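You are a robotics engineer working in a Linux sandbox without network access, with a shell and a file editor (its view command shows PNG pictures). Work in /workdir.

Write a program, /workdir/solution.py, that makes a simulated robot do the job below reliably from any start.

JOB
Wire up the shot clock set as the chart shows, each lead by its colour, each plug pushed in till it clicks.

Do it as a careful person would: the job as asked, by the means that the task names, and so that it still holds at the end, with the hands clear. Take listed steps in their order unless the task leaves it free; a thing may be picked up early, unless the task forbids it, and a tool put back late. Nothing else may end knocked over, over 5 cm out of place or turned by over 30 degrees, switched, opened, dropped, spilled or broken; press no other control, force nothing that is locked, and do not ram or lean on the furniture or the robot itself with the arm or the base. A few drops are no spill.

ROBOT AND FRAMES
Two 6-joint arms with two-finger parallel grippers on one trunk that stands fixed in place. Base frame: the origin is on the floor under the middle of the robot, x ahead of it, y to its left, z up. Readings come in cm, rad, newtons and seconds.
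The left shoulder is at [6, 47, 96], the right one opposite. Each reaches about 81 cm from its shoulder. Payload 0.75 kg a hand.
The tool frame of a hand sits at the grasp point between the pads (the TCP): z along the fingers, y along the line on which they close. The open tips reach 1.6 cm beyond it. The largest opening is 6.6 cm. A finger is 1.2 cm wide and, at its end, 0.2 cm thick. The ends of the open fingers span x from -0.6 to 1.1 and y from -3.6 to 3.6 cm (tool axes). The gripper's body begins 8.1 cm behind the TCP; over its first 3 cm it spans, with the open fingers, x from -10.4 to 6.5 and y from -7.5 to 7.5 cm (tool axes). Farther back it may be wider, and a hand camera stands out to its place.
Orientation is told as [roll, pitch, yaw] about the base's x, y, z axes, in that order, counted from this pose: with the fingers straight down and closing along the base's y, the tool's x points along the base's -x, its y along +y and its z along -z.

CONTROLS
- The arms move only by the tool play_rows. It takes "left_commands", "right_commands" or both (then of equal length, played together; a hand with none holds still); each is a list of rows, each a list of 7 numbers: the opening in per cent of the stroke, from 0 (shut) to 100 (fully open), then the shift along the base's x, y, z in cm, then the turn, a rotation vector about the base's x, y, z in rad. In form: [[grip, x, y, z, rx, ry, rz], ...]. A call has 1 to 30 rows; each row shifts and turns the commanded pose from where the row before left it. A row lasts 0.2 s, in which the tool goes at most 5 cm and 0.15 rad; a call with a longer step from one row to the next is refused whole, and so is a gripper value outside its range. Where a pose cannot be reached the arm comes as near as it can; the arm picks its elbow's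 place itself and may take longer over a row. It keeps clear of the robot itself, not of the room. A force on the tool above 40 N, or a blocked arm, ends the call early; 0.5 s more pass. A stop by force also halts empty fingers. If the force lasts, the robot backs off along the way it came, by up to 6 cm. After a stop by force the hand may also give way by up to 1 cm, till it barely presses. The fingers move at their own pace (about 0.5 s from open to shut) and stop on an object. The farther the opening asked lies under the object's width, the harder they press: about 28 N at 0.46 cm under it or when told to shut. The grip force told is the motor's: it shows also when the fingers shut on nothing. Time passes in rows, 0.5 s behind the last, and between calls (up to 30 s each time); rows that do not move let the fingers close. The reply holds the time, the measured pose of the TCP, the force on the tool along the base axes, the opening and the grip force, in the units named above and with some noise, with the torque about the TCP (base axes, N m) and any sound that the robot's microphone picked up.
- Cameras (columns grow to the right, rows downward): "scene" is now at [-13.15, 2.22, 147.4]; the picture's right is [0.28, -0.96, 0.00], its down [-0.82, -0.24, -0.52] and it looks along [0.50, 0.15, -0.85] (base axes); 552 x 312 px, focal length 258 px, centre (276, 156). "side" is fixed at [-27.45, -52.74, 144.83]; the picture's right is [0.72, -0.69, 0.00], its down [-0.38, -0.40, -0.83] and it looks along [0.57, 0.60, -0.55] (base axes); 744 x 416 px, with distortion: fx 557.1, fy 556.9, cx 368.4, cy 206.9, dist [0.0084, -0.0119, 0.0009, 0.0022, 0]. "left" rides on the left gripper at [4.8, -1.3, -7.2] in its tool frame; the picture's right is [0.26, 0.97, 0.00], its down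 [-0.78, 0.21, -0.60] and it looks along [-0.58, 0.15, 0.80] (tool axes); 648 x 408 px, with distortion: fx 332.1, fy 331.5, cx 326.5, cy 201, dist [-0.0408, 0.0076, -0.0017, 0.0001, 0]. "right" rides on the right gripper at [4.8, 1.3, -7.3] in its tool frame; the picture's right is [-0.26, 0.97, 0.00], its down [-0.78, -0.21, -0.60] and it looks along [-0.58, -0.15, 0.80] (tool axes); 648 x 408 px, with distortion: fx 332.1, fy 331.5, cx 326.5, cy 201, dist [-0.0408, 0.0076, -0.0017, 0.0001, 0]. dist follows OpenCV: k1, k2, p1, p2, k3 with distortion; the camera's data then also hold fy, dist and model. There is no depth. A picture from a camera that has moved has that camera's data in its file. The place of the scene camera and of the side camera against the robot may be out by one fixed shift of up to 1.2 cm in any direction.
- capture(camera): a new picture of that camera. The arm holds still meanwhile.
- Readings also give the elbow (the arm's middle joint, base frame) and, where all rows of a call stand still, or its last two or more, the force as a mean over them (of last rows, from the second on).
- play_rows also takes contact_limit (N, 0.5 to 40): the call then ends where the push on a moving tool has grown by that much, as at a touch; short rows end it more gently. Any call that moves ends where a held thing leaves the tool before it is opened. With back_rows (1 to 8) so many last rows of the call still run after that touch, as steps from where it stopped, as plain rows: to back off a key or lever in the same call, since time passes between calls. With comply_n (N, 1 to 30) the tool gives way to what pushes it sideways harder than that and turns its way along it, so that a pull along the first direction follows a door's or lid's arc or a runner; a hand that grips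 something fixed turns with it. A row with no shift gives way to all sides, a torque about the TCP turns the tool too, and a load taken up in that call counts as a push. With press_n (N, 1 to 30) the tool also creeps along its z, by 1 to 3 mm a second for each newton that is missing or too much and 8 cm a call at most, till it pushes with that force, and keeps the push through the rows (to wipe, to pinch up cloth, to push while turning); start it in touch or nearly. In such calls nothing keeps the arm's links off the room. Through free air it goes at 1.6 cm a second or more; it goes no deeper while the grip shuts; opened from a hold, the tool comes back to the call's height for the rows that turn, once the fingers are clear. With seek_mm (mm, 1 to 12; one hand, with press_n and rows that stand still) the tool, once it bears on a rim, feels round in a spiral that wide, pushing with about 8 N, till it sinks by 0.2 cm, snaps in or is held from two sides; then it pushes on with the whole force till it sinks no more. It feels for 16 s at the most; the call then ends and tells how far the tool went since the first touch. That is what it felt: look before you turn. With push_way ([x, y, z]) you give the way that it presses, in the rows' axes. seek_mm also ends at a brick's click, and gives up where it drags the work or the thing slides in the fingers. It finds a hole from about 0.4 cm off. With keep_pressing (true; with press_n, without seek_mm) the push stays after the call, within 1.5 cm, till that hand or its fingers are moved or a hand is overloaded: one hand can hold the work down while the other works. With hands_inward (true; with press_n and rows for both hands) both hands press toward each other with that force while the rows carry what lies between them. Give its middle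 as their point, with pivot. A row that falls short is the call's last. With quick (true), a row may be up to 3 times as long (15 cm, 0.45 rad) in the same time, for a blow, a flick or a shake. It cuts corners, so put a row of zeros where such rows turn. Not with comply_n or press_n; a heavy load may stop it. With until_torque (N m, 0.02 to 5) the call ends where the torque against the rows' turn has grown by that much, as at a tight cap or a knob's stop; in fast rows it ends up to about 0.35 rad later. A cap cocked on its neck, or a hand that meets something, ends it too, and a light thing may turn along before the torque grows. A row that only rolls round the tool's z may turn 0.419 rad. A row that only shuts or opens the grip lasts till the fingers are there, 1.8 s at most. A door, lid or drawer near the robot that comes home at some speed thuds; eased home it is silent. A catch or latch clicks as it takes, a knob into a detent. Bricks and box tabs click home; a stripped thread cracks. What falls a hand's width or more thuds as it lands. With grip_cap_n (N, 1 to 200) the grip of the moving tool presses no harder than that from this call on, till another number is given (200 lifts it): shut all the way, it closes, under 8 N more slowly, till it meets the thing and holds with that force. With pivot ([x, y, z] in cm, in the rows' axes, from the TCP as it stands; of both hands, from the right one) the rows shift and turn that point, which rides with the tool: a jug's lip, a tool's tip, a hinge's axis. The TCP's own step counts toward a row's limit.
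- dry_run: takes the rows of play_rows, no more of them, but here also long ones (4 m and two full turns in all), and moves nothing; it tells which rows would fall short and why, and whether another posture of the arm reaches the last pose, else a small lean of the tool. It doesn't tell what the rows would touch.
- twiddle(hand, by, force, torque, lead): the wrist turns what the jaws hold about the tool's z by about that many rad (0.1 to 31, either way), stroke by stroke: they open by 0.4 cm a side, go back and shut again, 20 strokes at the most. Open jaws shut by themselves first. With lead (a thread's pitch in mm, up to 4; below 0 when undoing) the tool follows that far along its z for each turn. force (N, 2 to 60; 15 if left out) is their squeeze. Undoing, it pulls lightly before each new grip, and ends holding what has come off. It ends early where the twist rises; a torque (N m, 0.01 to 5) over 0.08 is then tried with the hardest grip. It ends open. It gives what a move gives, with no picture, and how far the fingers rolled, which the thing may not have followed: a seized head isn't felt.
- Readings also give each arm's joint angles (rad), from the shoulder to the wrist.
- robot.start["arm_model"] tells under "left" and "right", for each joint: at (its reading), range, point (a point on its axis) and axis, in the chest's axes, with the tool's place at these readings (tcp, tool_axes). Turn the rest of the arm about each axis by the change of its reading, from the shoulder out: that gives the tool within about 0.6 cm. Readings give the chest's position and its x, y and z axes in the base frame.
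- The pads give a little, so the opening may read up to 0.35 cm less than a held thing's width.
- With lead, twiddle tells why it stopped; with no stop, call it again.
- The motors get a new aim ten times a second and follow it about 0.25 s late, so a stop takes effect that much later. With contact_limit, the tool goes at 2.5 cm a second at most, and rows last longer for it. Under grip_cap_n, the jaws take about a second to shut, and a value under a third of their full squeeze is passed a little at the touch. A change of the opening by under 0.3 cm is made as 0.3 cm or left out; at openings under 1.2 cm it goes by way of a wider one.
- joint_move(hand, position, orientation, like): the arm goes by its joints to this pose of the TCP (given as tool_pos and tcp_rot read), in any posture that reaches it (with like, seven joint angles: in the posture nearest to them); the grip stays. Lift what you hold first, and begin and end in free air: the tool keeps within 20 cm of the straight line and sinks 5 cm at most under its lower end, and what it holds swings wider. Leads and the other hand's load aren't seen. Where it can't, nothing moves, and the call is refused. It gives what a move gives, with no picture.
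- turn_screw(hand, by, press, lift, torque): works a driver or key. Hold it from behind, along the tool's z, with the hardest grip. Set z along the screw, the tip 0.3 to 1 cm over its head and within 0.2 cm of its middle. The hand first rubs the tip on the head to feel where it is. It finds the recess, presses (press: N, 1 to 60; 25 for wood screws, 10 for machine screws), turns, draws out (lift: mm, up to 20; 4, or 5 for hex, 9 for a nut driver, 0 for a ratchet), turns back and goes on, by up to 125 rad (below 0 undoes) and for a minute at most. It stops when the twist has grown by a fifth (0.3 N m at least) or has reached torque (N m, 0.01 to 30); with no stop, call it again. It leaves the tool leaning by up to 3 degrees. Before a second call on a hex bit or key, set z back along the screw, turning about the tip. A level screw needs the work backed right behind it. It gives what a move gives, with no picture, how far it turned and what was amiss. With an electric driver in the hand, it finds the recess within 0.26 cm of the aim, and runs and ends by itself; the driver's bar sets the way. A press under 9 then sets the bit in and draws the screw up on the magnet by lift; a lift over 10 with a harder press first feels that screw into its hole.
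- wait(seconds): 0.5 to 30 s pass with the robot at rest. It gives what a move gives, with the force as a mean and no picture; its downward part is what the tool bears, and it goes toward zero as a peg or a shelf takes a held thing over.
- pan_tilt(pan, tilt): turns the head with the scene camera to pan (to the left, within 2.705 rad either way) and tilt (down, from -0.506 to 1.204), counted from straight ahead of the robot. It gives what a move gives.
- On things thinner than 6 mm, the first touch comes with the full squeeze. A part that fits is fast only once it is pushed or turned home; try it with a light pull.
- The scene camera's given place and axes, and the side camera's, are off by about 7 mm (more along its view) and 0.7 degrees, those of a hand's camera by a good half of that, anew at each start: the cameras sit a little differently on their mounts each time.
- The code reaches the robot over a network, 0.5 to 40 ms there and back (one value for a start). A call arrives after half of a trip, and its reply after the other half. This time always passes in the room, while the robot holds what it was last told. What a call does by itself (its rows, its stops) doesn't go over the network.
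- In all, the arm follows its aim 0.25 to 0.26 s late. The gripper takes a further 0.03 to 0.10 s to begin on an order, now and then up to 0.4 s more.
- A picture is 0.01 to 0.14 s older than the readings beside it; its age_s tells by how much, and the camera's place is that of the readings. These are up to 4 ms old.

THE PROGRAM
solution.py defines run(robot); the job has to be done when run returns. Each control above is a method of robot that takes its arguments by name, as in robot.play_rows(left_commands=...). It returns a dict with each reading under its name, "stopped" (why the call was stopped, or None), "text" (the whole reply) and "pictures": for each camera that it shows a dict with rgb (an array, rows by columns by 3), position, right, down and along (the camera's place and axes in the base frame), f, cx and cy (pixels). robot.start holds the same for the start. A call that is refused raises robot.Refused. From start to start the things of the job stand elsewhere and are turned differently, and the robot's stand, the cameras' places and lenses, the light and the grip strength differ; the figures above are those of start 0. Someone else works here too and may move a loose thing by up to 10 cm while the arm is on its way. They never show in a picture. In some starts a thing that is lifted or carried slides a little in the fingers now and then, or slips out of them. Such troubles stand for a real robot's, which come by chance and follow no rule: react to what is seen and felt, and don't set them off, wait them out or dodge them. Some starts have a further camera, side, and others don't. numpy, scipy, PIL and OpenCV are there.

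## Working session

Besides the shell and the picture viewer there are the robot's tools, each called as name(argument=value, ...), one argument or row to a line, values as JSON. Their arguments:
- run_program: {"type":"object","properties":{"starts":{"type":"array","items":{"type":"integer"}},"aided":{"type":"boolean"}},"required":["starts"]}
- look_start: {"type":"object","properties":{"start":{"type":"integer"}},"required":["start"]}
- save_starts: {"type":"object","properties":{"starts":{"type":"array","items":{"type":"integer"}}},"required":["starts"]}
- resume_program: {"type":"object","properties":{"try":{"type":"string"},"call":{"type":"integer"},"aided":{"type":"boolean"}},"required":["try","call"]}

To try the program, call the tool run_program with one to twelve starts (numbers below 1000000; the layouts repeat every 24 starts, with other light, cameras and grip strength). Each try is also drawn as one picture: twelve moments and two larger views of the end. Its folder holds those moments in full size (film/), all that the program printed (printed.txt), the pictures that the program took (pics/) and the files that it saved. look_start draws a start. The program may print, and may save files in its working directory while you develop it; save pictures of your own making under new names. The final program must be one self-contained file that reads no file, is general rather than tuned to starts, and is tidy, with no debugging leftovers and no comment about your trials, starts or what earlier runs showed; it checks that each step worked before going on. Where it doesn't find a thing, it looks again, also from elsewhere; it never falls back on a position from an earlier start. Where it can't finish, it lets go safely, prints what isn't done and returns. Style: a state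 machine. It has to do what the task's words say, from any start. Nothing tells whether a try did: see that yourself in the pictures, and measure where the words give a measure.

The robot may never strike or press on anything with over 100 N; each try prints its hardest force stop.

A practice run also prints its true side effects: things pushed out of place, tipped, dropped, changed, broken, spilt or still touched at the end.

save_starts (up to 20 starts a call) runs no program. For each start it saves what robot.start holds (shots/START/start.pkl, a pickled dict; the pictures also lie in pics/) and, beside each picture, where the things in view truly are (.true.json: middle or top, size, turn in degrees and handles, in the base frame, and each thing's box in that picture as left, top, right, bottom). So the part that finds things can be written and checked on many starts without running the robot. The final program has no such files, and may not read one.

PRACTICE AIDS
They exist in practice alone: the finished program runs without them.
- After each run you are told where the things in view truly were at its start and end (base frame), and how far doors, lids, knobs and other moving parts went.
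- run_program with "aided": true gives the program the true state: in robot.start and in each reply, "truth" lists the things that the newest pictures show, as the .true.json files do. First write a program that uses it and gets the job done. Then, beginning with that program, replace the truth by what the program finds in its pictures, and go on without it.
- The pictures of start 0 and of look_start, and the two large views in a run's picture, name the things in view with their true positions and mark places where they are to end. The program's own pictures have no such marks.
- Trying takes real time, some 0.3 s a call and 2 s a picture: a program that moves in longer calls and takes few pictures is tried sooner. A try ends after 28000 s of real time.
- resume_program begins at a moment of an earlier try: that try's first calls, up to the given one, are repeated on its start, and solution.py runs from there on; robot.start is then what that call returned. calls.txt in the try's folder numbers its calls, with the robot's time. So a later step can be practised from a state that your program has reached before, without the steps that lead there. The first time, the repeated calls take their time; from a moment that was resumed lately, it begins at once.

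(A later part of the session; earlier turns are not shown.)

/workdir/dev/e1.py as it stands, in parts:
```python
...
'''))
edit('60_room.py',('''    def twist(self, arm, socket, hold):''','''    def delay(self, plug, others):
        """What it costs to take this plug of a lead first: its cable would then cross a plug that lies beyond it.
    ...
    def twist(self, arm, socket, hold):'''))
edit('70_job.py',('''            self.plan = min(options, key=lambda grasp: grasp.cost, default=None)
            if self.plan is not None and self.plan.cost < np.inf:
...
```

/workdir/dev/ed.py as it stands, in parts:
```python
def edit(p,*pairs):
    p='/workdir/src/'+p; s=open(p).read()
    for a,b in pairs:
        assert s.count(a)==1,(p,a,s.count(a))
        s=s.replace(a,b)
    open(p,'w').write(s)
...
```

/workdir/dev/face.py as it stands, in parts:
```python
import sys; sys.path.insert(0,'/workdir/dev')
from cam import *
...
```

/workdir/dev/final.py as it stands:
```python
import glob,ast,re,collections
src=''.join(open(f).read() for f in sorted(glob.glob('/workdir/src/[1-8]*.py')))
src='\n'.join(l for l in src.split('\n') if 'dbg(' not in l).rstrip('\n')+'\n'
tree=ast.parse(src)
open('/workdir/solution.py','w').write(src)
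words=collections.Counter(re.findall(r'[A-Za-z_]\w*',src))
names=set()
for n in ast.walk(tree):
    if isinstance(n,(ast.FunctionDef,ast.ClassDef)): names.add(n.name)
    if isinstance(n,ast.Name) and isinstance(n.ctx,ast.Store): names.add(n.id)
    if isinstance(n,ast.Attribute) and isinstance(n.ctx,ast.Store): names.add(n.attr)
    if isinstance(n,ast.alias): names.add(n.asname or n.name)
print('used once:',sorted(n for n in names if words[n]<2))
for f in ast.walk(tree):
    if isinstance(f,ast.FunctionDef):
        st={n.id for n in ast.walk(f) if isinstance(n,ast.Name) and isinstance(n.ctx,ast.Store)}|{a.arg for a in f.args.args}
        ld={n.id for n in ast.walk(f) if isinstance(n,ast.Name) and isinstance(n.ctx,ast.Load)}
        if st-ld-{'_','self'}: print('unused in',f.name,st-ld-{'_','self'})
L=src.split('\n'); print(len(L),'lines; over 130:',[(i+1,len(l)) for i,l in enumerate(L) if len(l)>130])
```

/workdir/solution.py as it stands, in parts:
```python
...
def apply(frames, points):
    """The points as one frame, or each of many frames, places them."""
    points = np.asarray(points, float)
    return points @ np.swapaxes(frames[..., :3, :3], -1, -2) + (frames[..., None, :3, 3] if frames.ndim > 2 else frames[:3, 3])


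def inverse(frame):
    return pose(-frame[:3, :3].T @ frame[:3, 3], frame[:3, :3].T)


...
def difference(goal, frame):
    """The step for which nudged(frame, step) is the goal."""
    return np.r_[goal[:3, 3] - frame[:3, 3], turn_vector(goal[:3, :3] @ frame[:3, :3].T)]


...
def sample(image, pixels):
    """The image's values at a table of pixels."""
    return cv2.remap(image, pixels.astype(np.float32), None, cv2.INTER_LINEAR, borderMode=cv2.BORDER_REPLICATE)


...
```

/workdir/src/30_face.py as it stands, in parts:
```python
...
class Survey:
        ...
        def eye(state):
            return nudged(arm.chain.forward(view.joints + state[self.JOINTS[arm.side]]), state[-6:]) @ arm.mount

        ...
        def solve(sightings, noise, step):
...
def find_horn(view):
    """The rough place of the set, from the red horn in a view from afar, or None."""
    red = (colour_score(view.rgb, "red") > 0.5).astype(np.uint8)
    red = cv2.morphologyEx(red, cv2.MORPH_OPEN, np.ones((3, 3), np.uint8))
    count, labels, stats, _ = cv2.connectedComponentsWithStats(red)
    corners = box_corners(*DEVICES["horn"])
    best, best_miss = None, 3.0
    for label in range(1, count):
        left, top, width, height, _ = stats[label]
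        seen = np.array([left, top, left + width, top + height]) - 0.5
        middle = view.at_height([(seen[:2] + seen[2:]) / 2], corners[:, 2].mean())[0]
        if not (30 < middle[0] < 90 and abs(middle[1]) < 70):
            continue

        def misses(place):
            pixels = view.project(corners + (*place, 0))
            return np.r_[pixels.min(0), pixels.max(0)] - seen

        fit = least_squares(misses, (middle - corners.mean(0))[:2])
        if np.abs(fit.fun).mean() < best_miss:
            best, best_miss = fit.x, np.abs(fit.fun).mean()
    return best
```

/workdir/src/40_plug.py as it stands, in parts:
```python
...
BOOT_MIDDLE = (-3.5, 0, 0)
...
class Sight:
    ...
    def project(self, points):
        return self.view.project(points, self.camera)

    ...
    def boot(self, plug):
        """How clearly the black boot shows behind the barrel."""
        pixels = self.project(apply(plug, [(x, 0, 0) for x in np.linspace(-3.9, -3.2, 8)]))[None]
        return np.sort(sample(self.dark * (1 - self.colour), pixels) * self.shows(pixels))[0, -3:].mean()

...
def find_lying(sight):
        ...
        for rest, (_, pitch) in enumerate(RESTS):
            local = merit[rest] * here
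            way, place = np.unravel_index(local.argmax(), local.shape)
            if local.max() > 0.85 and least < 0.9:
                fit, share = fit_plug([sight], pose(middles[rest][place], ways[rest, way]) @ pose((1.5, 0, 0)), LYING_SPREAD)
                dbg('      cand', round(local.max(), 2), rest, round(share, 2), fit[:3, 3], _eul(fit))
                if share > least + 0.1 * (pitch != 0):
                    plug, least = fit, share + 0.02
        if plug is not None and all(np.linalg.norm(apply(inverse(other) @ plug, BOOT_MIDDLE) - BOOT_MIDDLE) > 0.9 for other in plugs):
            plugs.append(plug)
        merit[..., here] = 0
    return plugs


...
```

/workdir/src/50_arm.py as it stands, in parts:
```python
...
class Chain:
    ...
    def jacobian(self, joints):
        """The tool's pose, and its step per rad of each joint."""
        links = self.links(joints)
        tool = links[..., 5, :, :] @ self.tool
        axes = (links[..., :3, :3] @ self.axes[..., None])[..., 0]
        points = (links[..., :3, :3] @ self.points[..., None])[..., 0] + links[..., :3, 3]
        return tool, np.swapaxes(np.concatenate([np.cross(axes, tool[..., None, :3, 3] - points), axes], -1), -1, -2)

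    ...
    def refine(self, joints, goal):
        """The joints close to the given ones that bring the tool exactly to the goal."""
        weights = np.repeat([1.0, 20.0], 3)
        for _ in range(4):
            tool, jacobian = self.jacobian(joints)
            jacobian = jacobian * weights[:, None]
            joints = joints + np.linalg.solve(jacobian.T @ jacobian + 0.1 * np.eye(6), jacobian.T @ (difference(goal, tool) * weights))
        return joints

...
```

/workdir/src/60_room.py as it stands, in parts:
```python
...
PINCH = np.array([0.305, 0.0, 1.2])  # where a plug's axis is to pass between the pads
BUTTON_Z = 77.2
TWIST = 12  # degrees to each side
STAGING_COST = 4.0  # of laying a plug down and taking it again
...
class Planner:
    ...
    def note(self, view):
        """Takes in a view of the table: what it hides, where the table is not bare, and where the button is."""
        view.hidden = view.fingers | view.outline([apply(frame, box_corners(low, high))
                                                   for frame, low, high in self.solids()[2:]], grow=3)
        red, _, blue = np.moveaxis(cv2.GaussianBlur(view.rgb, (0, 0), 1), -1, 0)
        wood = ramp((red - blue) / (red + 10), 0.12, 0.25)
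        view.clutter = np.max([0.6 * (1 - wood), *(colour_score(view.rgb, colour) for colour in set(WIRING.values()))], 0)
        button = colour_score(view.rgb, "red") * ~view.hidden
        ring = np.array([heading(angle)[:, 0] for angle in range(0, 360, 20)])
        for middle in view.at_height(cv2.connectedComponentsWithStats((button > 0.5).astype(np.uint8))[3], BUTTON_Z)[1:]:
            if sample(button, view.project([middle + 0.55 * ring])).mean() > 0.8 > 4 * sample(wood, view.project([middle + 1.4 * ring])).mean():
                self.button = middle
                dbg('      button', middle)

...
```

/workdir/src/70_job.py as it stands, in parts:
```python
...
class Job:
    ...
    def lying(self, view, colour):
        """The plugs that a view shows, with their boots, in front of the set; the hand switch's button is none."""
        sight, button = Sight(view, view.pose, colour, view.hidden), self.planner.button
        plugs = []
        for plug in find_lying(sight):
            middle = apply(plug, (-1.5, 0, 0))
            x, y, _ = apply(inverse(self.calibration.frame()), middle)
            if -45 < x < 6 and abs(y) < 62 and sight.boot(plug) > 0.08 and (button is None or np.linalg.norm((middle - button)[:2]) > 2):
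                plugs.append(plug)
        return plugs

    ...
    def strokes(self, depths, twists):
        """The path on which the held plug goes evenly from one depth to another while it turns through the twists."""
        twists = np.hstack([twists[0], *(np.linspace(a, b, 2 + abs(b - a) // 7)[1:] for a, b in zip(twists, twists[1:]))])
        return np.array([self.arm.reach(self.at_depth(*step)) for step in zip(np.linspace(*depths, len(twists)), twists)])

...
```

```bash
cd /workdir && python3 - <<'EOF'
import sys; sys.path.insert(0,'/workdir/dev')
from ed import *
edit('30_face.py',("count, labels, stats, _ = cv2","count, _, stats, _ = cv2"))
edit('40_plug.py',('''        if plug is not None and all(np.linalg.norm(apply(inverse(other) @ plug, BOOT_MIDDLE) - BOOT_MIDDLE) > 0.9 for other in plugs):
''','''        if plug is not None and all(np.linalg.norm(apply(plug - other, BOOT_MIDDLE)) > 0.9 for other in plugs):
'''))
edit('50_arm.py',('''            jacobian = jacobian * weights[:, None]
            joints = joints + np.linalg.solve(jacobian.T @ jacobian + 0.1 * np.eye(6), jacobian.T @ (difference(goal, tool) * weights))
''','''            jacobian, miss = jacobian * weights[:, None], difference(goal, tool) * weights
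            joints = joints + np.linalg.solve(jacobian.T @ jacobian + 0.1 * np.eye(6), jacobian.T @ miss)
'''))
edit('60_room.py',('''            if sample(button, view.project([middle + 0.55 * ring])).mean() > 0.8 > 4 * sample(wood, view.project([middle + 1.4 * ring])).mean():
''','''            inner, outer = view.project([middle + 0.55 * ring]), view.project([middle + 1.4 * ring])
            if sample(button, inner).mean() > 0.8 and sample(wood, outer).mean() < 0.2:
'''),('''        return np.array([self.arm''','''XX''') if 0 else ('''BUTTON_Z = 77.2
''','''BUTTON_Z = 77.2  # the top of the hand switch's button
'''))
edit('70_job.py',('''            if -45 < x < 6 and abs(y) < 62 and sight.boot(plug) > 0.08 and (button is None or np.linalg.norm((middle - button)[:2]) > 2):
''','''            at_button = button is not None and np.linalg.norm((middle - button)[:2]) < 2
            if -45 < x < 6 and abs(y) < 62 and sight.boot(plug) > 0.08 and not at_button:
'''))
EOF
python3 dev/final.py; awk 'length>125' solution.py | wc -l; grep -n -i -E "dbg|truth|open\(|trial|start [0-9]" solution.py | head -20; cp solution.py old/final_v1.py
```

```text
used once: ['carry', 'choose', 'inspect', 'locate', 'recover', 'regrip', 'release', 'scout', 'seat', 'stage']
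1687 lines; over 130: []
10
267:        def misses(trial):
268:            seen = project(points, nudged(nominal, trial))
272:        step = least_squares(lambda trial: np.r_[soften(misses(trial) * 10 / reach, 1.0), trial / spread], step).x
427:            def misses(trial):
429:                for device, camera in cameras(trial).items():
435:            fit = least_squares(lambda trial: np.r_[soften(base + slope @ (trial - step)), trial], step)
624:        def misses(trial, without=None):
625:            frame = placed(trial)
629:        step = least_squares(lambda trial: np.r_[soften(misses(trial) * 4 / reach, 1.0) / 2, trial / spread], step).x
```

run_program(
  starts=[121,122,123,124,125,126,127,128,129,130,131,132],
)

```text
start 121: the program ran to its end; ended at 1093 s after 656 calls; force stops 0; side effects: none; picture: runs/030_start121/film.png
truly, at the start (base frame, cm): blue lead middle [34.8, 27.3, 73.4]; blue plug middle [39.4, 43.6, 73.7], turned -48.0 degrees; blue plug middle [43.1, 42.1, 73.7], turned -115.0 degrees; red lead middle [36.9, 17.4, 73.5]; red plug middle [31.1, 33.0, 73.7], turned -167.0 degrees; red plug middle [34.8, 34.4, 74.2], turned 129.0 degrees; yellow lead middle [41.0, 16.2, 73.5]; yellow plug middle [40.5, 33.0, 73.7], turned 83.0 degrees; yellow plug middle [44.5, 32.8, 73.7], turned 101.0 degrees; white lead middle [36.9, -24.3, 74.3]; white plug middle [38.3, -9.1, 74.8], turned 8.0 degrees; hand switch middle [31.4, -10.1, 75.3], turned -82.0 degrees; game console middle [55.8, -7.1, 77.3], turned -92.0 degrees; shot clock middle [56.5, 16.4, 80.8], turned -92.0 degrees; shot clock set board middle [56.1, -0.6, 73.5], turned -92.0 degrees; game horn middle [57.1, 32.3, 79.8], turned -92.0 degrees
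truly, at the end (base frame, cm): blue lead middle [39.4, 4.3, 74.9]; blue plug middle [51.4, -10.0, 77.6], turned 82.0 degrees; blue plug middle [52.2, 12.0, 77.6], turned 84.0 degrees; red lead middle [38.6, 20.8, 75.5]; red plug middle [52.5, 21.0, 77.6], turned 87.0 degrees; yellow lead middle [46.1, -16.0, 76.8]; yellow plug middle [51.8, 2.0, 77.6], turned 89.0 degrees; yellow plug middle [50.6, -30.4, 77.6], turned -92.0 degrees; white lead middle [37.6, -24.0, 74.9]; white plug middle [51.2, -16.0, 77.6], turned -91.0 degrees; possession arrow middle [55.6, -30.6, 79.8], turned -92.0 degrees; game horn middle [57.9, 32.3, 79.8], turned -92.0 degrees; hand switch board middle [36.9, -20.9, 73.5], turned -83.0 degrees
survey, the set: the left camera does not find the labels
dock, arrow INPUT: the tip missed the hole
dock, arrow INPUT: the tip missed the hole
grasp, console CLOCK: the fingers closed on 0.38 cm, not on the plug
grasp, console CLOCK: the plug is no longer where it was seen
grasp, console CLOCK: the plug is no longer where it was seen
dock, console CLOCK: the tip missed the hole
dock, console CLOCK: the tip missed the hole
All plugs are home.

start 122: the program ran to its end; ended at 843 s after 468 calls; force stops 0; side effects: none; picture: runs/030_start122/film.png
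truly, at the start (base frame, cm): blue lead middle [24.8, 17.0, 73.4]; blue plug middle [25.1, 33.8, 73.7], turned 8.0 degrees; blue plug middle [29.1, 33.6, 73.7], turned 13.0 degrees; red lead middle [33.5, 16.9, 73.4]; red plug middle [32.8, 33.6, 73.7], turned 11.0 degrees; red plug middle [36.8, 33.7, 73.7], turned 9.0 degrees; yellow lead middle [53.6, 22.4, 73.3]; yellow plug middle [43.2, 35.9, 73.7], turned 33.0 degrees; yellow plug middle [46.4, 37.8, 73.7], turned -146.0 degrees; white lead middle [36.2, -31.0, 74.3]; white plug middle [41.8, -16.7, 74.8], turned -8.0 degrees; hand switch middle [34.9, -15.8, 75.3], turned -98.0 degrees; game console middle [57.9, -4.9, 77.5], turned -91.0 degrees; shot clock set board middle [58.0, 1.6, 73.8], turned -91.0 degrees; shot clock middle [58.1, 18.2, 81.2], turned -93.0 degrees; hand switch board middle [36.7, -28.1, 73.5], turned -98.0 degrees
truly, at the end (base frame, cm): blue lead middle [40.0, 2.8, 75.5]; blue plug middle [52.8, -7.8, 77.9], turned 81.0 degrees; blue plug middle [53.1, 13.9, 78.0], turned 84.0 degrees; red lead middle [37.3, 29.4, 75.5]; red plug middle [54.0, 34.5, 78.1], turned 85.0 degrees; red plug middle [53.6, 22.9, 78.1], turned 85.0 degrees; yellow lead middle [52.1, 18.1, 73.5]; yellow plug middle [41.8, 33.9, 73.7], turned 18.0 degrees; yellow plug middle [48.9, 7.7, 73.8], turned -123.0 degrees; white lead middle [40.0, -25.7, 75.0]; white plug middle [52.7, -13.9, 77.8], turned -91.0 degrees; hand switch board middle [36.7, -28.1, 73.5], turned -98.0 degrees; game horn middle [59.0, 34.2, 80.3], turned -94.0 degrees; possession arrow middle [57.0, -28.6, 79.9], turned -91.0 degrees; hand switch middle [34.8, -15.7, 75.3], turned -99.0 degrees
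stage, arrow INPUT: the left arm fell short
grasp, arrow INPUT: the plug is no longer where it was seen
stage, arrow INPUT: the left arm did not finish its move: stopped in row 15 (left hand): the held thing left the tool; the commanded pose is now the measured one
stage, arrow INPUT: the left arm did not finish its move: stopped in row 19 (left hand): the arm was blocked; the commanded pose is now the measured one
carry, console ARROW: the left arm fell short
recover, console ARROW: the left arm fell short
Not done: arrow INPUT (yellow), console ARROW (yellow)

start 123: the program ran to its end; ended at 839 s after 486 calls; force stops 0; side effects: none; picture: runs/030_start123/film.png
truly, at the start (base frame, cm): blue lead middle [44.8, 30.7, 73.3]; blue plug middle [39.7, 46.8, 73.8], turned 13.0 degrees; blue plug middle [43.7, 47.7, 73.7], turned 2.0 degrees; red lead middle [34.4, 22.5, 73.4]; red plug middle [30.3, 38.8, 73.7], turned 21.0 degrees; red plug middle [34.2, 39.6, 73.7], turned 24.0 degrees; yellow lead middle [44.3, 20.1, 73.4]; yellow plug middle [41.1, 36.7, 73.7], turned 35.0 degrees; yellow plug middle [45.4, 37.1, 73.7], turned 6.0 degrees; white lead middle [38.3, -26.7, 74.3]; white plug middle [42.3, -11.9, 74.8], turned -2.0 degrees; hand switch middle [35.3, -11.7, 75.3], turned -92.0 degrees; game horn middle [54.5, 39.4, 79.8], turned -88.0 degrees; game console middle [56.4, -0.1, 77.3], turned -88.0 degrees; hand switch board middle [38.4, -23.8, 73.5], turned -92.0 degrees; shot clock set board middle [56.2, 6.4, 73.5], turned -88.0 degrees
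truly, at the end (base frame, cm): blue lead middle [43.4, 2.8, 76.1]; blue plug middle [52.2, -3.4, 77.6], turned -87.0 degrees; blue plug middle [51.2, 18.7, 77.6], turned 91.0 degrees; red lead middle [34.3, 32.6, 75.3]; red plug middle [50.9, 27.7, 77.6], turned 91.0 degrees; yellow lead middle [46.7, -11.3, 75.4]; yellow plug middle [52.9, -23.8, 77.6], turned -88.0 degrees; yellow plug middle [51.6, 8.6, 77.6], turned 86.0 degrees; white lead middle [42.7, -21.8, 75.3]; white plug middle [52.5, -9.4, 77.6], turned -87.0 degrees; game horn middle [55.8, 39.4, 79.8], turned -88.0 degrees; hand switch board middle [38.4, -23.8, 73.5], turned -92.0 degrees; shot clock middle [56.1, 23.4, 80.8], turned -88.0 degrees; possession arrow middle [57.9, -23.6, 79.8], turned -88.0 degrees
dock, console CLOCK: the tip missed the hole
All plugs are home.

start 124: the program ran to its end; ended at 832 s after 480 calls; force stops 0; side effects: none; picture: runs/030_start124/film.png
truly, at the start (base frame, cm): blue lead middle [19.3, 18.1, 69.5]; blue plug middle [24.1, 32.8, 73.7], turned -30.0 degrees; blue plug middle [28.0, 31.4, 73.7], turned -24.0 degrees; red lead middle [29.7, 23.5, 73.4]; red plug middle [31.6, 40.2, 73.8], turned -9.0 degrees; red plug middle [35.6, 39.5, 73.7], turned -10.0 degrees; yellow lead middle [39.2, 22.8, 73.4]; yellow plug middle [42.8, 39.2, 73.7], turned -3.0 degrees; yellow plug middle [46.7, 38.2, 73.7], turned -5.0 degrees; white lead middle [39.1, -22.3, 74.3]; white plug middle [42.1, -7.3, 74.8], turned 2.0 degrees; hand switch middle [35.1, -7.5, 75.3], turned -88.0 degrees; hand switch board middle [39.0, -19.4, 73.5], turned -88.0 degrees; game console middle [56.5, -2.0, 77.3], turned -91.0 degrees; shot clock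 set board middle [56.7, 4.5, 73.5], turned -91.0 degrees; shot clock middle [56.8, 21.5, 80.8], turned -91.0 degrees
truly, at the end (base frame, cm): blue lead middle [39.0, 5.7, 75.6]; blue plug middle [52.0, -4.8, 77.6], turned -92.0 degrees; blue plug middle [52.5, 17.3, 77.6], turned -92.0 degrees; red lead middle [36.6, 31.9, 75.4]; red plug middle [53.4, 37.6, 77.6], turned 87.0 degrees; red plug middle [52.9, 26.3, 77.6], turned 86.0 degrees; yellow lead middle [37.2, -7.9, 75.4]; yellow plug middle [52.4, 7.2, 77.6], turned -87.0 degrees; yellow plug middle [51.4, -25.3, 77.6], turned -91.0 degrees; white lead middle [39.0, -20.6, 75.0]; white plug middle [51.8, -10.8, 77.6], turned -92.0 degrees; game horn middle [58.4, 37.5, 79.8], turned -91.0 degrees; possession arrow middle [56.4, -25.4, 79.8], turned -92.0 degrees; hand switch board middle [39.0, -19.4, 73.5], turned -88.0 degrees; shot clock middle [57.8, 21.6, 80.8], turned -93.0 degrees
All plugs are home.

start 125: the program ran to its end; ended at 1001 s after 595 calls; force stops 0; side effects: none; picture: runs/030_start125/film.png
truly, at the start (base frame, cm): blue lead middle [45.5, 25.8, 73.4]; blue plug middle [42.0, 42.3, 73.7], turned -174.0 degrees; blue plug middle [46.0, 42.9, 73.7], turned 179.0 degrees; red lead middle [32.2, 17.1, 73.4]; red plug middle [34.5, 33.6, 73.7], turned 1.0 degrees; red plug middle [38.5, 33.0, 73.7], turned 5.0 degrees; yellow lead middle [45.5, 15.7, 73.4]; yellow plug middle [45.0, 32.5, 73.7], turned 121.0 degrees; yellow plug middle [48.9, 32.3, 73.7], turned 174.0 degrees; white lead middle [40.4, -25.1, 74.3]; white plug middle [45.8, -10.8, 74.8], turned -7.0 degrees; hand switch middle [38.9, -9.9, 75.3], turned -97.0 degrees; game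 console middle [58.9, -6.9, 77.3], turned -89.0 degrees; hand switch board middle [40.8, -22.3, 73.5], turned -97.0 degrees; shot clock middle [58.3, 16.6, 80.8], turned -89.0 degrees; shot clock set board middle [58.8, -0.4, 73.5], turned -89.0 degrees
truly, at the end (base frame, cm): blue lead middle [45.0, -2.5, 77.6]; blue plug middle [54.3, 12.0, 77.6], turned 89.0 degrees; blue plug middle [55.1, -9.9, 77.7], turned -92.0 degrees; red lead middle [37.6, 26.2, 75.2]; red plug middle [54.2, 32.4, 77.6], turned 89.0 degrees; red plug middle [54.2, 21.0, 77.6], turned 89.0 degrees; yellow lead middle [42.5, -13.5, 76.0]; yellow plug middle [54.9, -30.5, 77.6], turned -89.0 degrees; yellow plug middle [55.4, 2.1, 77.6], turned 89.0 degrees; white lead middle [40.8, -24.1, 75.0]; white plug middle [54.9, -16.0, 77.6], turned -91.0 degrees; game horn middle [59.2, 32.5, 79.8], turned -89.0 degrees; hand switch board middle [40.9, -22.6, 73.5], turned -97.0 degrees; possession arrow middle [59.9, -30.5, 79.8], turned -89.0 degrees
dock, arrow INPUT: the tip missed the hole
dock, arrow INPUT: the tip missed the hole
All plugs are home.

start 126: the program ran to its end; ended at 1001 s after 565 calls; force stops 0; side effects: none; picture: runs/030_start126/film.png
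truly, at the start (base frame, cm): blue lead middle [24.9, 18.4, 73.3]; blue plug middle [23.5, 35.4, 73.7], turned 36.0 degrees; red lead middle [29.3, 20.5, 73.6]; red plug middle [28.2, 37.3, 73.8], turned 0.0 degrees; red plug middle [32.1, 37.3, 73.8], turned 0.0 degrees; yellow lead middle [35.0, 22.6, 73.4]; yellow plug middle [36.2, 39.5, 73.7], turned 171.0 degrees; yellow plug middle [40.1, 38.8, 73.7], turned 168.0 degrees; white lead middle [34.3, -24.8, 74.3]; white plug middle [38.1, -10.0, 74.8], turned -1.0 degrees; hand switch middle [31.1, -9.9, 75.3], turned -91.0 degrees; game horn middle [50.7, 37.2, 79.8], turned -89.0 degrees; game console middle [51.8, -2.2, 77.3], turned -89.0 degrees; shot clock set board middle [51.7, 4.3, 73.5], turned -89.0 degrees; shot clock middle [51.1, 21.2, 80.8], turned -89.0 degrees; hand switch board middle [34.4, -21.9, 73.5], turned -91.0 degrees
truly, at the end (base frame, cm): blue lead middle [33.8, 6.0, 75.4]; blue plug middle [48.2, -4.8, 77.6], turned 84.0 degrees; red lead middle [30.5, 30.2, 75.3]; red plug middle [46.9, 37.1, 77.6], turned 89.0 degrees; red plug middle [47.0, 25.6, 77.6], turned 90.0 degrees; yellow lead middle [39.7, -9.7, 75.9]; yellow plug middle [48.7, 7.2, 77.6], turned -92.0 degrees; yellow plug middle [47.9, -25.9, 77.7], turned 91.0 degrees; white lead middle [36.0, -21.9, 74.9]; white plug middle [47.9, -10.8, 77.6], turned -92.0 degrees; game horn middle [51.9, 37.2, 79.8], turned -89.0 degrees; possession arrow middle [53.0, -25.8, 79.8], turned -89.0 degrees; hand switch board middle [34.4, -21.9, 73.5], turned -91.0 degrees; shot clock middle [52.1, 21.2, 80.8], turned -89.0 degrees
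dock, console CLOCK: the plug has slid in the fingers
All plugs are home.

start 127: the program ran to its end; ended at 813 s after 464 calls; force stops 0; side effects: none; picture: runs/030_start127/film.png
truly, at the start (base frame, cm): blue lead middle [24.8, 20.1, 73.4]; blue plug middle [24.5, 36.8, 73.7], turned 9.0 degrees; blue plug middle [28.5, 36.8, 73.7], turned 13.0 degrees; red lead middle [33.2, 15.0, 73.4]; red plug middle [32.7, 31.7, 73.7], turned 10.0 degrees; red plug middle [36.7, 31.8, 73.7], turned 16.0 degrees; yellow lead middle [41.2, 21.0, 73.5]; yellow plug middle [40.3, 37.7, 73.7], turned 37.0 degrees; yellow plug middle [44.3, 37.8, 73.7], turned 170.0 degrees; white lead middle [36.4, -23.7, 74.3]; white plug middle [40.2, -8.9, 74.8], turned -1.0 degrees; hand switch middle [33.2, -8.8, 75.3], turned -91.0 degrees; hand switch board middle [36.4, -20.8, 73.5], turned -91.0 degrees; game console middle [55.1, 0.8, 77.3], turned -87.0 degrees; game horn middle [52.8, 40.2, 79.8], turned -87.0 degrees; shot clock middle [53.7, 24.3, 80.8], turned -87.0 degrees
truly, at the end (base frame, cm): blue lead middle [41.0, 3.8, 78.0]; blue plug middle [51.0, -2.5, 77.7], turned -88.0 degrees; red lead middle [32.8, 33.1, 75.3]; red plug middle [49.2, 40.0, 77.6], turned 93.0 degrees; red plug middle [49.4, 28.5, 77.6], turned 91.0 degrees; yellow lead middle [45.3, -10.9, 75.2]; yellow plug middle [51.9, -22.9, 77.6], turned -87.0 degrees; yellow plug middle [50.3, 9.4, 77.6], turned 28.0 degrees; white lead middle [40.5, -20.0, 75.2]; white plug middle [51.4, -8.5, 77.6], turned -86.0 degrees; game horn middle [54.2, 40.3, 79.8], turned -86.0 degrees; shot clock middle [54.6, 24.3, 80.8], turned -87.0 degrees; hand switch board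 middle [36.4, -20.8, 73.5], turned -91.0 degrees; possession arrow middle [56.9, -22.7, 79.8], turned -87.0 degrees
All plugs are home.

start 128: the program ran to its end; ended at 926 s after 527 calls; force stops 0; side effects: none; picture: runs/030_start128/film.png
truly, at the start (base frame, cm): blue lead middle [29.4, 11.0, 73.4]; blue plug middle [24.8, 27.3, 73.7], turned 171.0 degrees; blue plug middle [28.8, 28.0, 73.7], turned 26.0 degrees; red lead middle [31.7, 20.3, 73.7]; red plug middle [32.7, 37.1, 73.7], turned -43.0 degrees; red plug middle [36.8, 36.6, 73.7], turned 5.0 degrees; yellow lead middle [40.8, 15.6, 73.4]; yellow plug middle [40.1, 32.3, 73.7], turned 46.0 degrees; yellow plug middle [44.1, 32.3, 73.7], turned 30.0 degrees; white lead middle [36.3, -23.4, 74.3]; white plug middle [38.6, -8.3, 74.8], turned 5.0 degrees; hand switch middle [31.6, -8.8, 75.3], turned -85.0 degrees; game console middle [53.4, -3.6, 77.3], turned -89.0 degrees; game horn middle [52.4, 35.8, 79.8], turned -89.0 degrees; hand switch board middle [36.1, -20.5, 73.5], turned -85.0 degrees; shot clock set board middle [53.4, 2.9, 73.5], turned -89.0 degrees
truly, at the end (base frame, cm): blue lead middle [33.9, 6.8, 76.6]; blue plug middle [49.0, -6.7, 77.6], turned 72.0 degrees; blue plug middle [48.6, 15.3, 77.6], turned 89.0 degrees; red lead middle [35.6, 23.5, 75.5]; red plug middle [48.1, 35.8, 77.6], turned 92.0 degrees; red plug middle [48.4, 24.3, 77.6], turned -91.0 degrees; yellow lead middle [34.8, -9.4, 75.5]; yellow plug middle [49.4, -27.2, 77.6], turned -89.0 degrees; yellow plug middle [48.7, 5.3, 77.6], turned 96.0 degrees; white lead middle [36.4, -22.4, 75.0]; white plug middle [49.1, -12.7, 77.6], turned -88.0 degrees; game horn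 middle [53.1, 35.9, 79.8], turned -89.0 degrees; possession arrow middle [54.4, -27.1, 79.8], turned -89.0 degrees; hand switch board middle [36.1, -20.5, 73.5], turned -86.0 degrees; shot clock middle [53.5, 19.9, 80.8], turned -89.0 degrees
grasp, console ARROW: the fingers closed on 1.77 cm, not on the plug
All plugs are home.

start 129: the program ran to its end; ended at 872 s after 488 calls; force stops 0; side effects: none; picture: runs/030_start129/film.png
truly, at the start (base frame, cm): blue lead middle [29.1, 19.3, 73.3]; blue plug middle [25.5, 35.6, 73.7], turned 156.0 degrees; blue plug middle [29.4, 36.3, 73.7], turned 138.0 degrees; red lead middle [34.0, 15.5, 73.5]; red plug middle [33.3, 32.3, 73.7], turned -28.0 degrees; red plug middle [37.4, 32.3, 73.7], turned 18.0 degrees; yellow lead middle [42.7, 18.7, 73.4]; yellow plug middle [40.8, 35.4, 73.7], turned 14.0 degrees; yellow plug middle [44.8, 35.7, 73.7], turned 11.0 degrees; white lead middle [37.5, -26.3, 74.3]; white plug middle [39.9, -11.2, 74.8], turned 4.0 degrees; hand switch middle [32.9, -11.7, 75.3], turned -86.0 degrees; game horn middle [56.5, 36.4, 79.8], turned -92.0 degrees; shot clock middle [55.8, 20.4, 80.8], turned -92.0 degrees; game console middle [55.1, -3.1, 77.3], turned -92.0 degrees; hand switch board middle [37.3, -23.4, 73.5], turned -86.0 degrees
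truly, at the end (base frame, cm): blue lead middle [39.2, 4.7, 75.1]; blue plug middle [50.6, -6.1, 77.6], turned 85.0 degrees; blue plug middle [51.6, 16.0, 77.6], turned 86.0 degrees; red lead middle [37.0, 30.3, 75.1]; red plug middle [52.0, 25.0, 77.6], turned 86.0 degrees; red plug middle [52.7, 36.5, 77.6], turned 86.0 degrees; yellow lead middle [43.0, -10.4, 75.2]; yellow plug middle [51.0, 5.9, 77.6], turned -113.0 degrees; yellow plug middle [49.5, -26.4, 77.6], turned -93.0 degrees; white lead middle [38.7, -23.3, 75.0]; white plug middle [50.4, -12.1, 77.6], turned -92.0 degrees; game horn middle [57.7, 36.3, 79.8], turned -92.0 degrees; hand switch board middle [37.3, -23.4, 73.5], turned -86.0 degrees; possession arrow middle [54.6, -26.6, 79.8], turned -93.0 degrees; shot clock middle [56.8, 20.3, 80.8], turned -93.0 degrees
All plugs are home.

start 130: the program ran to its end; ended at 897 s after 509 calls; force stops 0; side effects: none; picture: runs/030_start130/film.png
truly, at the start (base frame, cm): blue lead middle [26.6, 11.5, 72.6]; blue plug middle [29.5, 28.0, 73.7], turned -20.0 degrees; blue plug middle [33.5, 27.0, 73.7], turned -14.0 degrees; red lead middle [38.7, 14.8, 73.4]; red plug middle [37.9, 31.5, 73.7], turned 8.0 degrees; red plug middle [41.9, 31.6, 73.7], turned 12.0 degrees; yellow lead middle [45.2, 14.4, 73.5]; yellow plug middle [45.8, 31.2, 73.7], turned -4.0 degrees; yellow plug middle [49.7, 30.9, 73.7], turned 6.0 degrees; white lead middle [41.3, -27.3, 74.3]; white plug middle [45.9, -12.8, 74.8], turned -4.0 degrees; hand switch middle [38.9, -12.3, 75.3], turned -94.0 degrees; game console middle [60.0, -6.9, 77.3], turned -92.0 degrees; hand switch board middle [41.5, -24.5, 73.5], turned -94.0 degrees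; shot clock set board middle [60.3, -0.4, 73.5], turned -92.0 degrees; shot clock middle [60.6, 16.6, 80.8], turned -92.0 degrees
truly, at the end (base frame, cm): blue lead middle [42.5, 1.2, 75.2]; blue plug middle [55.5, -9.6, 77.6], turned -92.0 degrees; blue plug middle [56.2, 12.3, 77.6], turned -91.0 degrees; red lead middle [40.3, 27.3, 75.2]; red plug middle [57.1, 32.8, 77.6], turned 86.0 degrees; red plug middle [56.5, 21.3, 77.6], turned 85.0 degrees; yellow lead middle [48.0, -16.4, 76.3]; yellow plug middle [55.9, 2.3, 77.6], turned -91.0 degrees; yellow plug middle [54.6, -30.1, 77.6], turned -92.0 degrees; white lead middle [41.7, -25.0, 74.8]; white plug middle [55.2, -15.7, 77.6], turned -92.0 degrees; hand switch board middle [41.5, -24.5, 73.5], turned -94.0 degrees; possession arrow middle [59.7, -30.3, 79.8], turned -92.0 degrees; game horn middle [62.1, 32.6, 79.8], turned -92.0 degrees
All plugs are home.

start 131: the program ran to its end; ended at 864 s after 507 calls; force stops 0; side effects: none; picture: runs/030_start131/film.png
truly, at the start (base frame, cm): blue lead middle [27.6, 13.5, 73.4]; blue plug middle [25.3, 30.1, 73.7], turned 15.0 degrees; blue plug middle [29.3, 30.5, 73.7], turned 21.0 degrees; red lead middle [33.4, 14.4, 73.5]; red plug middle [33.0, 31.2, 73.7], turned -173.0 degrees; red plug middle [37.0, 31.1, 73.7], turned 176.0 degrees; yellow lead middle [40.9, 17.0, 73.5]; yellow plug middle [40.5, 33.7, 73.7], turned 67.0 degrees; yellow plug middle [44.5, 33.7, 73.7], turned 110.0 degrees; white lead middle [35.2, -27.2, 74.3]; white plug middle [38.2, -12.3, 74.8], turned 2.0 degrees; hand switch middle [31.2, -12.5, 75.3], turned -88.0 degrees; game console middle [53.9, -3.2, 77.3], turned -92.0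 degrees; game horn middle [54.8, 36.2, 79.8], turned -92.0 degrees; hand switch board middle [35.1, -24.4, 73.5], turned -88.0 degrees; shot clock set board middle [54.2, 3.2, 73.5], turned -92.0 degrees
truly, at the end (base frame, cm): blue lead middle [36.3, 5.2, 75.4]; blue plug middle [49.6, -6.1, 77.6], turned 82.0 degrees; blue plug middle [50.1, 15.9, 77.6], turned 87.0 degrees; red lead middle [34.0, 30.3, 75.3]; red plug middle [50.7, 36.4, 77.6], turned 87.0 degrees; red plug middle [50.3, 24.9, 77.6], turned 87.0 degrees; yellow lead middle [36.5, -7.4, 75.6]; yellow plug middle [48.9, -26.5, 77.6], turned -92.0 degrees; yellow plug middle [49.9, 5.9, 77.6], turned 100.0 degrees; white lead middle [36.8, -23.5, 75.0]; white plug middle [49.5, -12.1, 77.6], turned -91.0 degrees; game horn middle [55.7, 36.3, 79.8], turned -92.0 degrees; hand switch board middle [35.1, -24.3, 73.5], turned -88.0 degrees; possession arrow middle [54.0, -26.7, 79.8], turned -92.0 degrees; shot clock middle [55.3, 20.3, 80.8], turned -91.0 degrees
All plugs are home.

start 132: the program ran to its end; ended at 827 s after 467 calls; force stops 0; side effects: none; picture: runs/030_start132/film.png
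truly, at the start (base frame, cm): blue lead middle [24.6, 18.6, 73.4]; blue plug middle [24.7, 35.6, 73.7], turned -8.0 degrees; red lead middle [29.5, 20.5, 73.4]; red plug middle [28.3, 37.3, 73.7], turned 177.0 degrees; red plug middle [32.3, 37.3, 73.7], turned 178.0 degrees; yellow lead middle [35.8, 20.5, 73.5]; yellow plug middle [35.1, 37.3, 73.7], turned -22.0 degrees; yellow plug middle [39.1, 37.3, 73.7], turned 12.0 degrees; white lead middle [29.1, -21.2, 74.3]; white plug middle [34.9, -7.1, 74.8], turned -9.0 degrees; game horn middle [47.6, 39.3, 79.8], turned -88.0 degrees; shot clock middle [48.1, 23.3, 80.8], turned -88.0 degrees; possession arrow middle [49.7, -23.7, 79.8], turned -88.0 degrees; hand switch board middle [29.5, -18.4, 73.5], turned -99.0 degrees
truly, at the end (base frame, cm): blue lead middle [33.7, 7.6, 76.8]; blue plug middle [45.1, -3.2, 77.6], turned -88.0 degrees; red lead middle [36.1, 22.5, 76.5]; red plug middle [44.0, 27.7, 77.6], turned 91.0 degrees; yellow lead middle [30.8, -7.2, 76.0]; yellow plug middle [45.7, -23.7, 77.6], turned -88.0 degrees; yellow plug middle [44.7, 8.7, 77.6], turned -98.0 degrees; white lead middle [31.8, -18.6, 75.0]; white plug middle [45.3, -9.2, 77.6], turned -88.0 degrees; game horn middle [48.7, 39.4, 79.8], turned -88.0 degrees; shot clock middle [49.2, 23.4, 80.8], turned -88.0 degrees; possession arrow middle [50.7, -23.6, 79.8], turned -88.0 degrees; hand switch board middle [29.5, -18.4, 73.5], turned -99.0 degrees
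All plugs are home.
```

```bash
cd /workdir && ls runs/030_start132/pics | tail -20; cat > dev/last.py <<'EOF'
import sys,glob,cv2,numpy as np
rows=[]
for d in sys.argv[1:]:
    F=sorted(glob.glob(d+'/pics/*.png'))
    F=[f for f in F if 'left' in f or 'right' in f][-7:]
    ims=[cv2.resize(cv2.imread(f)[::-1,::-1][130:390,170:490],(256,208),interpolation=cv2.INTER_AREA) for f in F]
    r=np.hstack(ims); cv2.putText(r,d.split('start')[-1],(4,20),0,.7,(0,255,0),2); rows.append(r)
cv2.imwrite('dev/a.png',np.vstack(rows))
EOF
python3 dev/last.py runs/030_start{121,123,126,127,132}
```

```text
491_left.json
491_left.png
499_left.json
499_left.png
502_left.json
502_left.png
504_left.json
504_left.png
506_left.json
506_left.png
508_left.json
508_left.png
510_left.json
510_left.png
512_left.json
512_left.png
515_right.json
515_right.png
517_right.json
517_right.png
```

View /workdir/dev/a.png

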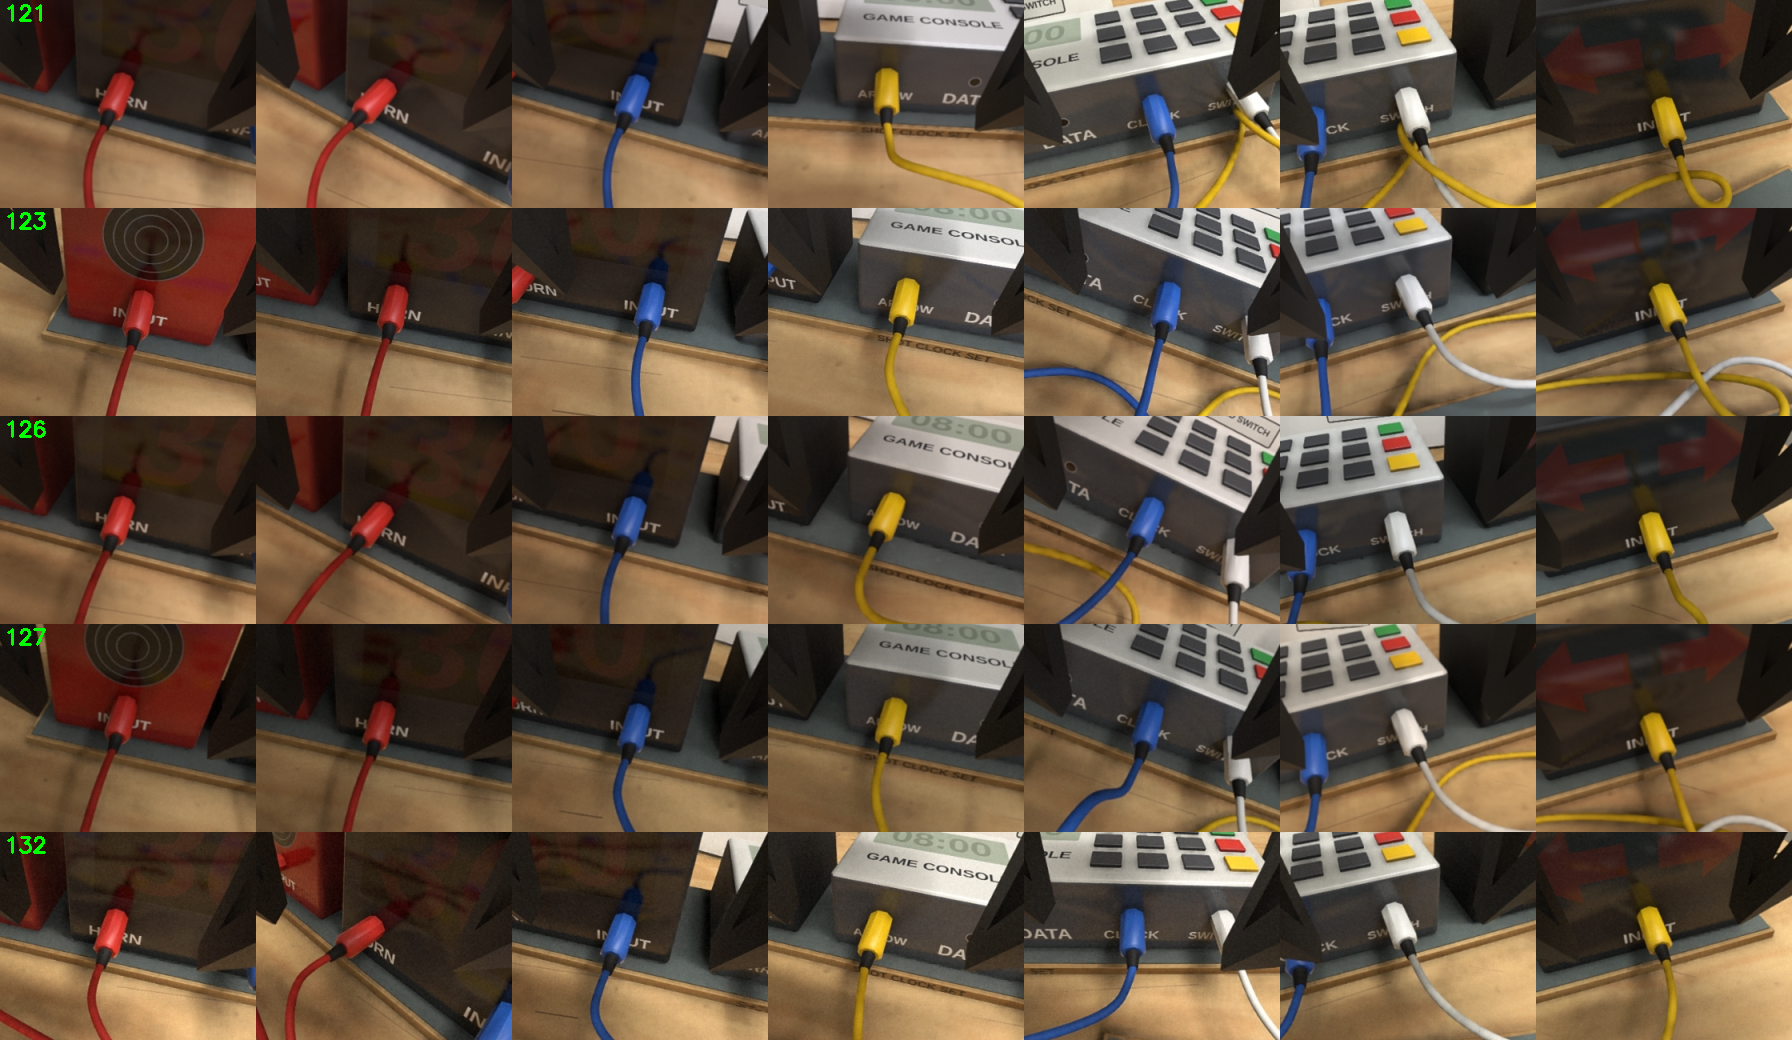

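View /workdir/runs/030_start122/film.png

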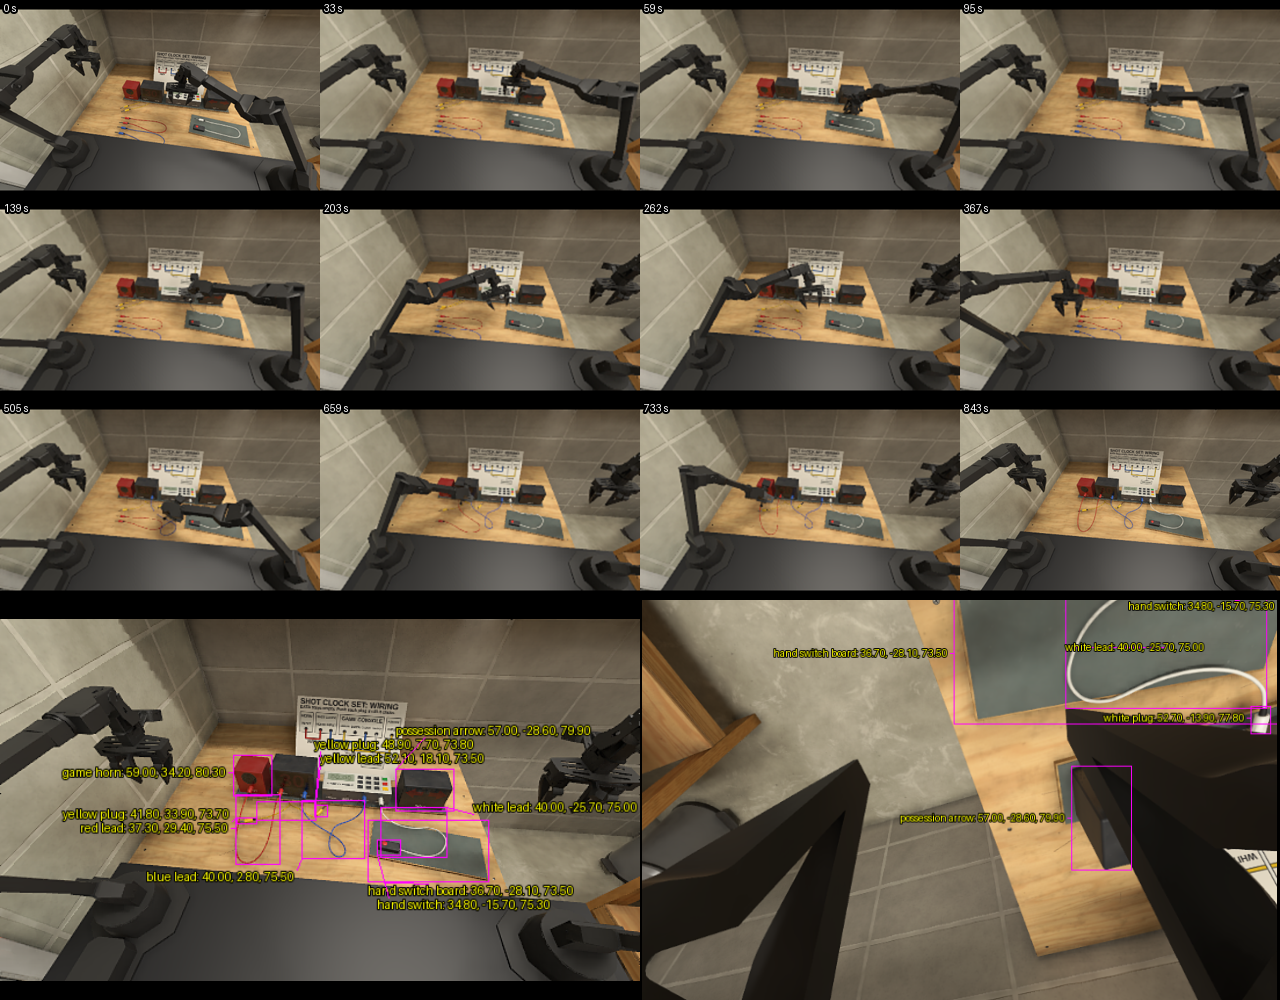

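```bash
cd /workdir && python3 - <<'EOF'
import glob,cv2,numpy as np
ims=[]
for s in (121,126,132):
    F=sorted(glob.glob('runs/030_start%d/pics/*.png'%s)); F=[f for f in F if 'left' in f or 'right' in f]
    ims.append(cv2.imread(F[-8])[::-1,::-1])
F=sorted(glob.glob('runs/030_start122/pics/*left.png')); print([f.split('/')[-1][:3] for f in F][:40])
ims+= [cv2.imread(F[i])[::-1,::-1] for i in (1,2,6)]
cv2.imwrite('dev/a.png',np.vstack([np.hstack(ims[:3]),np.hstack(ims[3:])]))
EOF
sed -n 75,135p runs/030_start122/calls.txt | tr '\n' ';'
```

```text
['000', '007', '010', '012', '015', '017', '104', '106', '109', '113', '120', '130', '133', '136', '140', '142', '145', '147', '150', '158', '164', '166', '168', '175', '177', '180', '183', '190', '198', '200', '203', '205', '207', '210', '218', '226', '228', '230', '233', '241']
75 134.1 s play_rows;76 135.6 s play_rows;77 136.8 s play_rows;78 136.8 s capture;79 139.2 s play_rows;80 143.9 s play_rows;81 146.7 s play_rows;82 146.7 s capture;83 154.4 s play_rows;84 154.4 s capture;85 159.4 s play_rows;86 159.5 s capture;87 162.0 s play_rows;88 163.1 s play_rows;89 163.1 s capture;90 164.6 s play_rows;91 165.7 s play_rows;92 166.8 s play_rows;93 167.8 s play_rows;94 168.9 s play_rows;95 171.0 s play_rows;96 171.1 s capture;97 176.7 s play_rows;98 177.6 s play_rows;99 181.2 s play_rows;100 183.8 s play_rows;101 185.7 s play_rows;102 187.3 s play_rows;103 193.5 s play_rows;104 193.5 s capture;105 202.8 s play_rows;106 202.8 s capture;107 209.5 s play_rows;108 210.4 s play_rows;109 210.4 s capture;110 213.6 s play_rows;111 219.5 s play_rows;112 219.6 s capture;113 224.6 s play_rows;114 224.6 s capture;115 234.6 s play_rows;116 234.6 s capture;117 238.4 s play_rows;118 238.5 s capture;119 242.3 s play_rows;120 243.3 s play_rows;121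 243.3 s capture;122 244.5 s play_rows;123 245.4 s play_rows;124 246.6 s play_rows;125 247.5 s play_rows;126 248.6 s play_rows;127 250.6 s play_rows;128 250.6 s capture;129 256.4 s play_rows;130 257.6 s play_rows;131 258.7 s play_rows;132 262.4 s play_rows;133 262.4 s capture;134 264.5 s play_rows;135 264.6 s capture;
```

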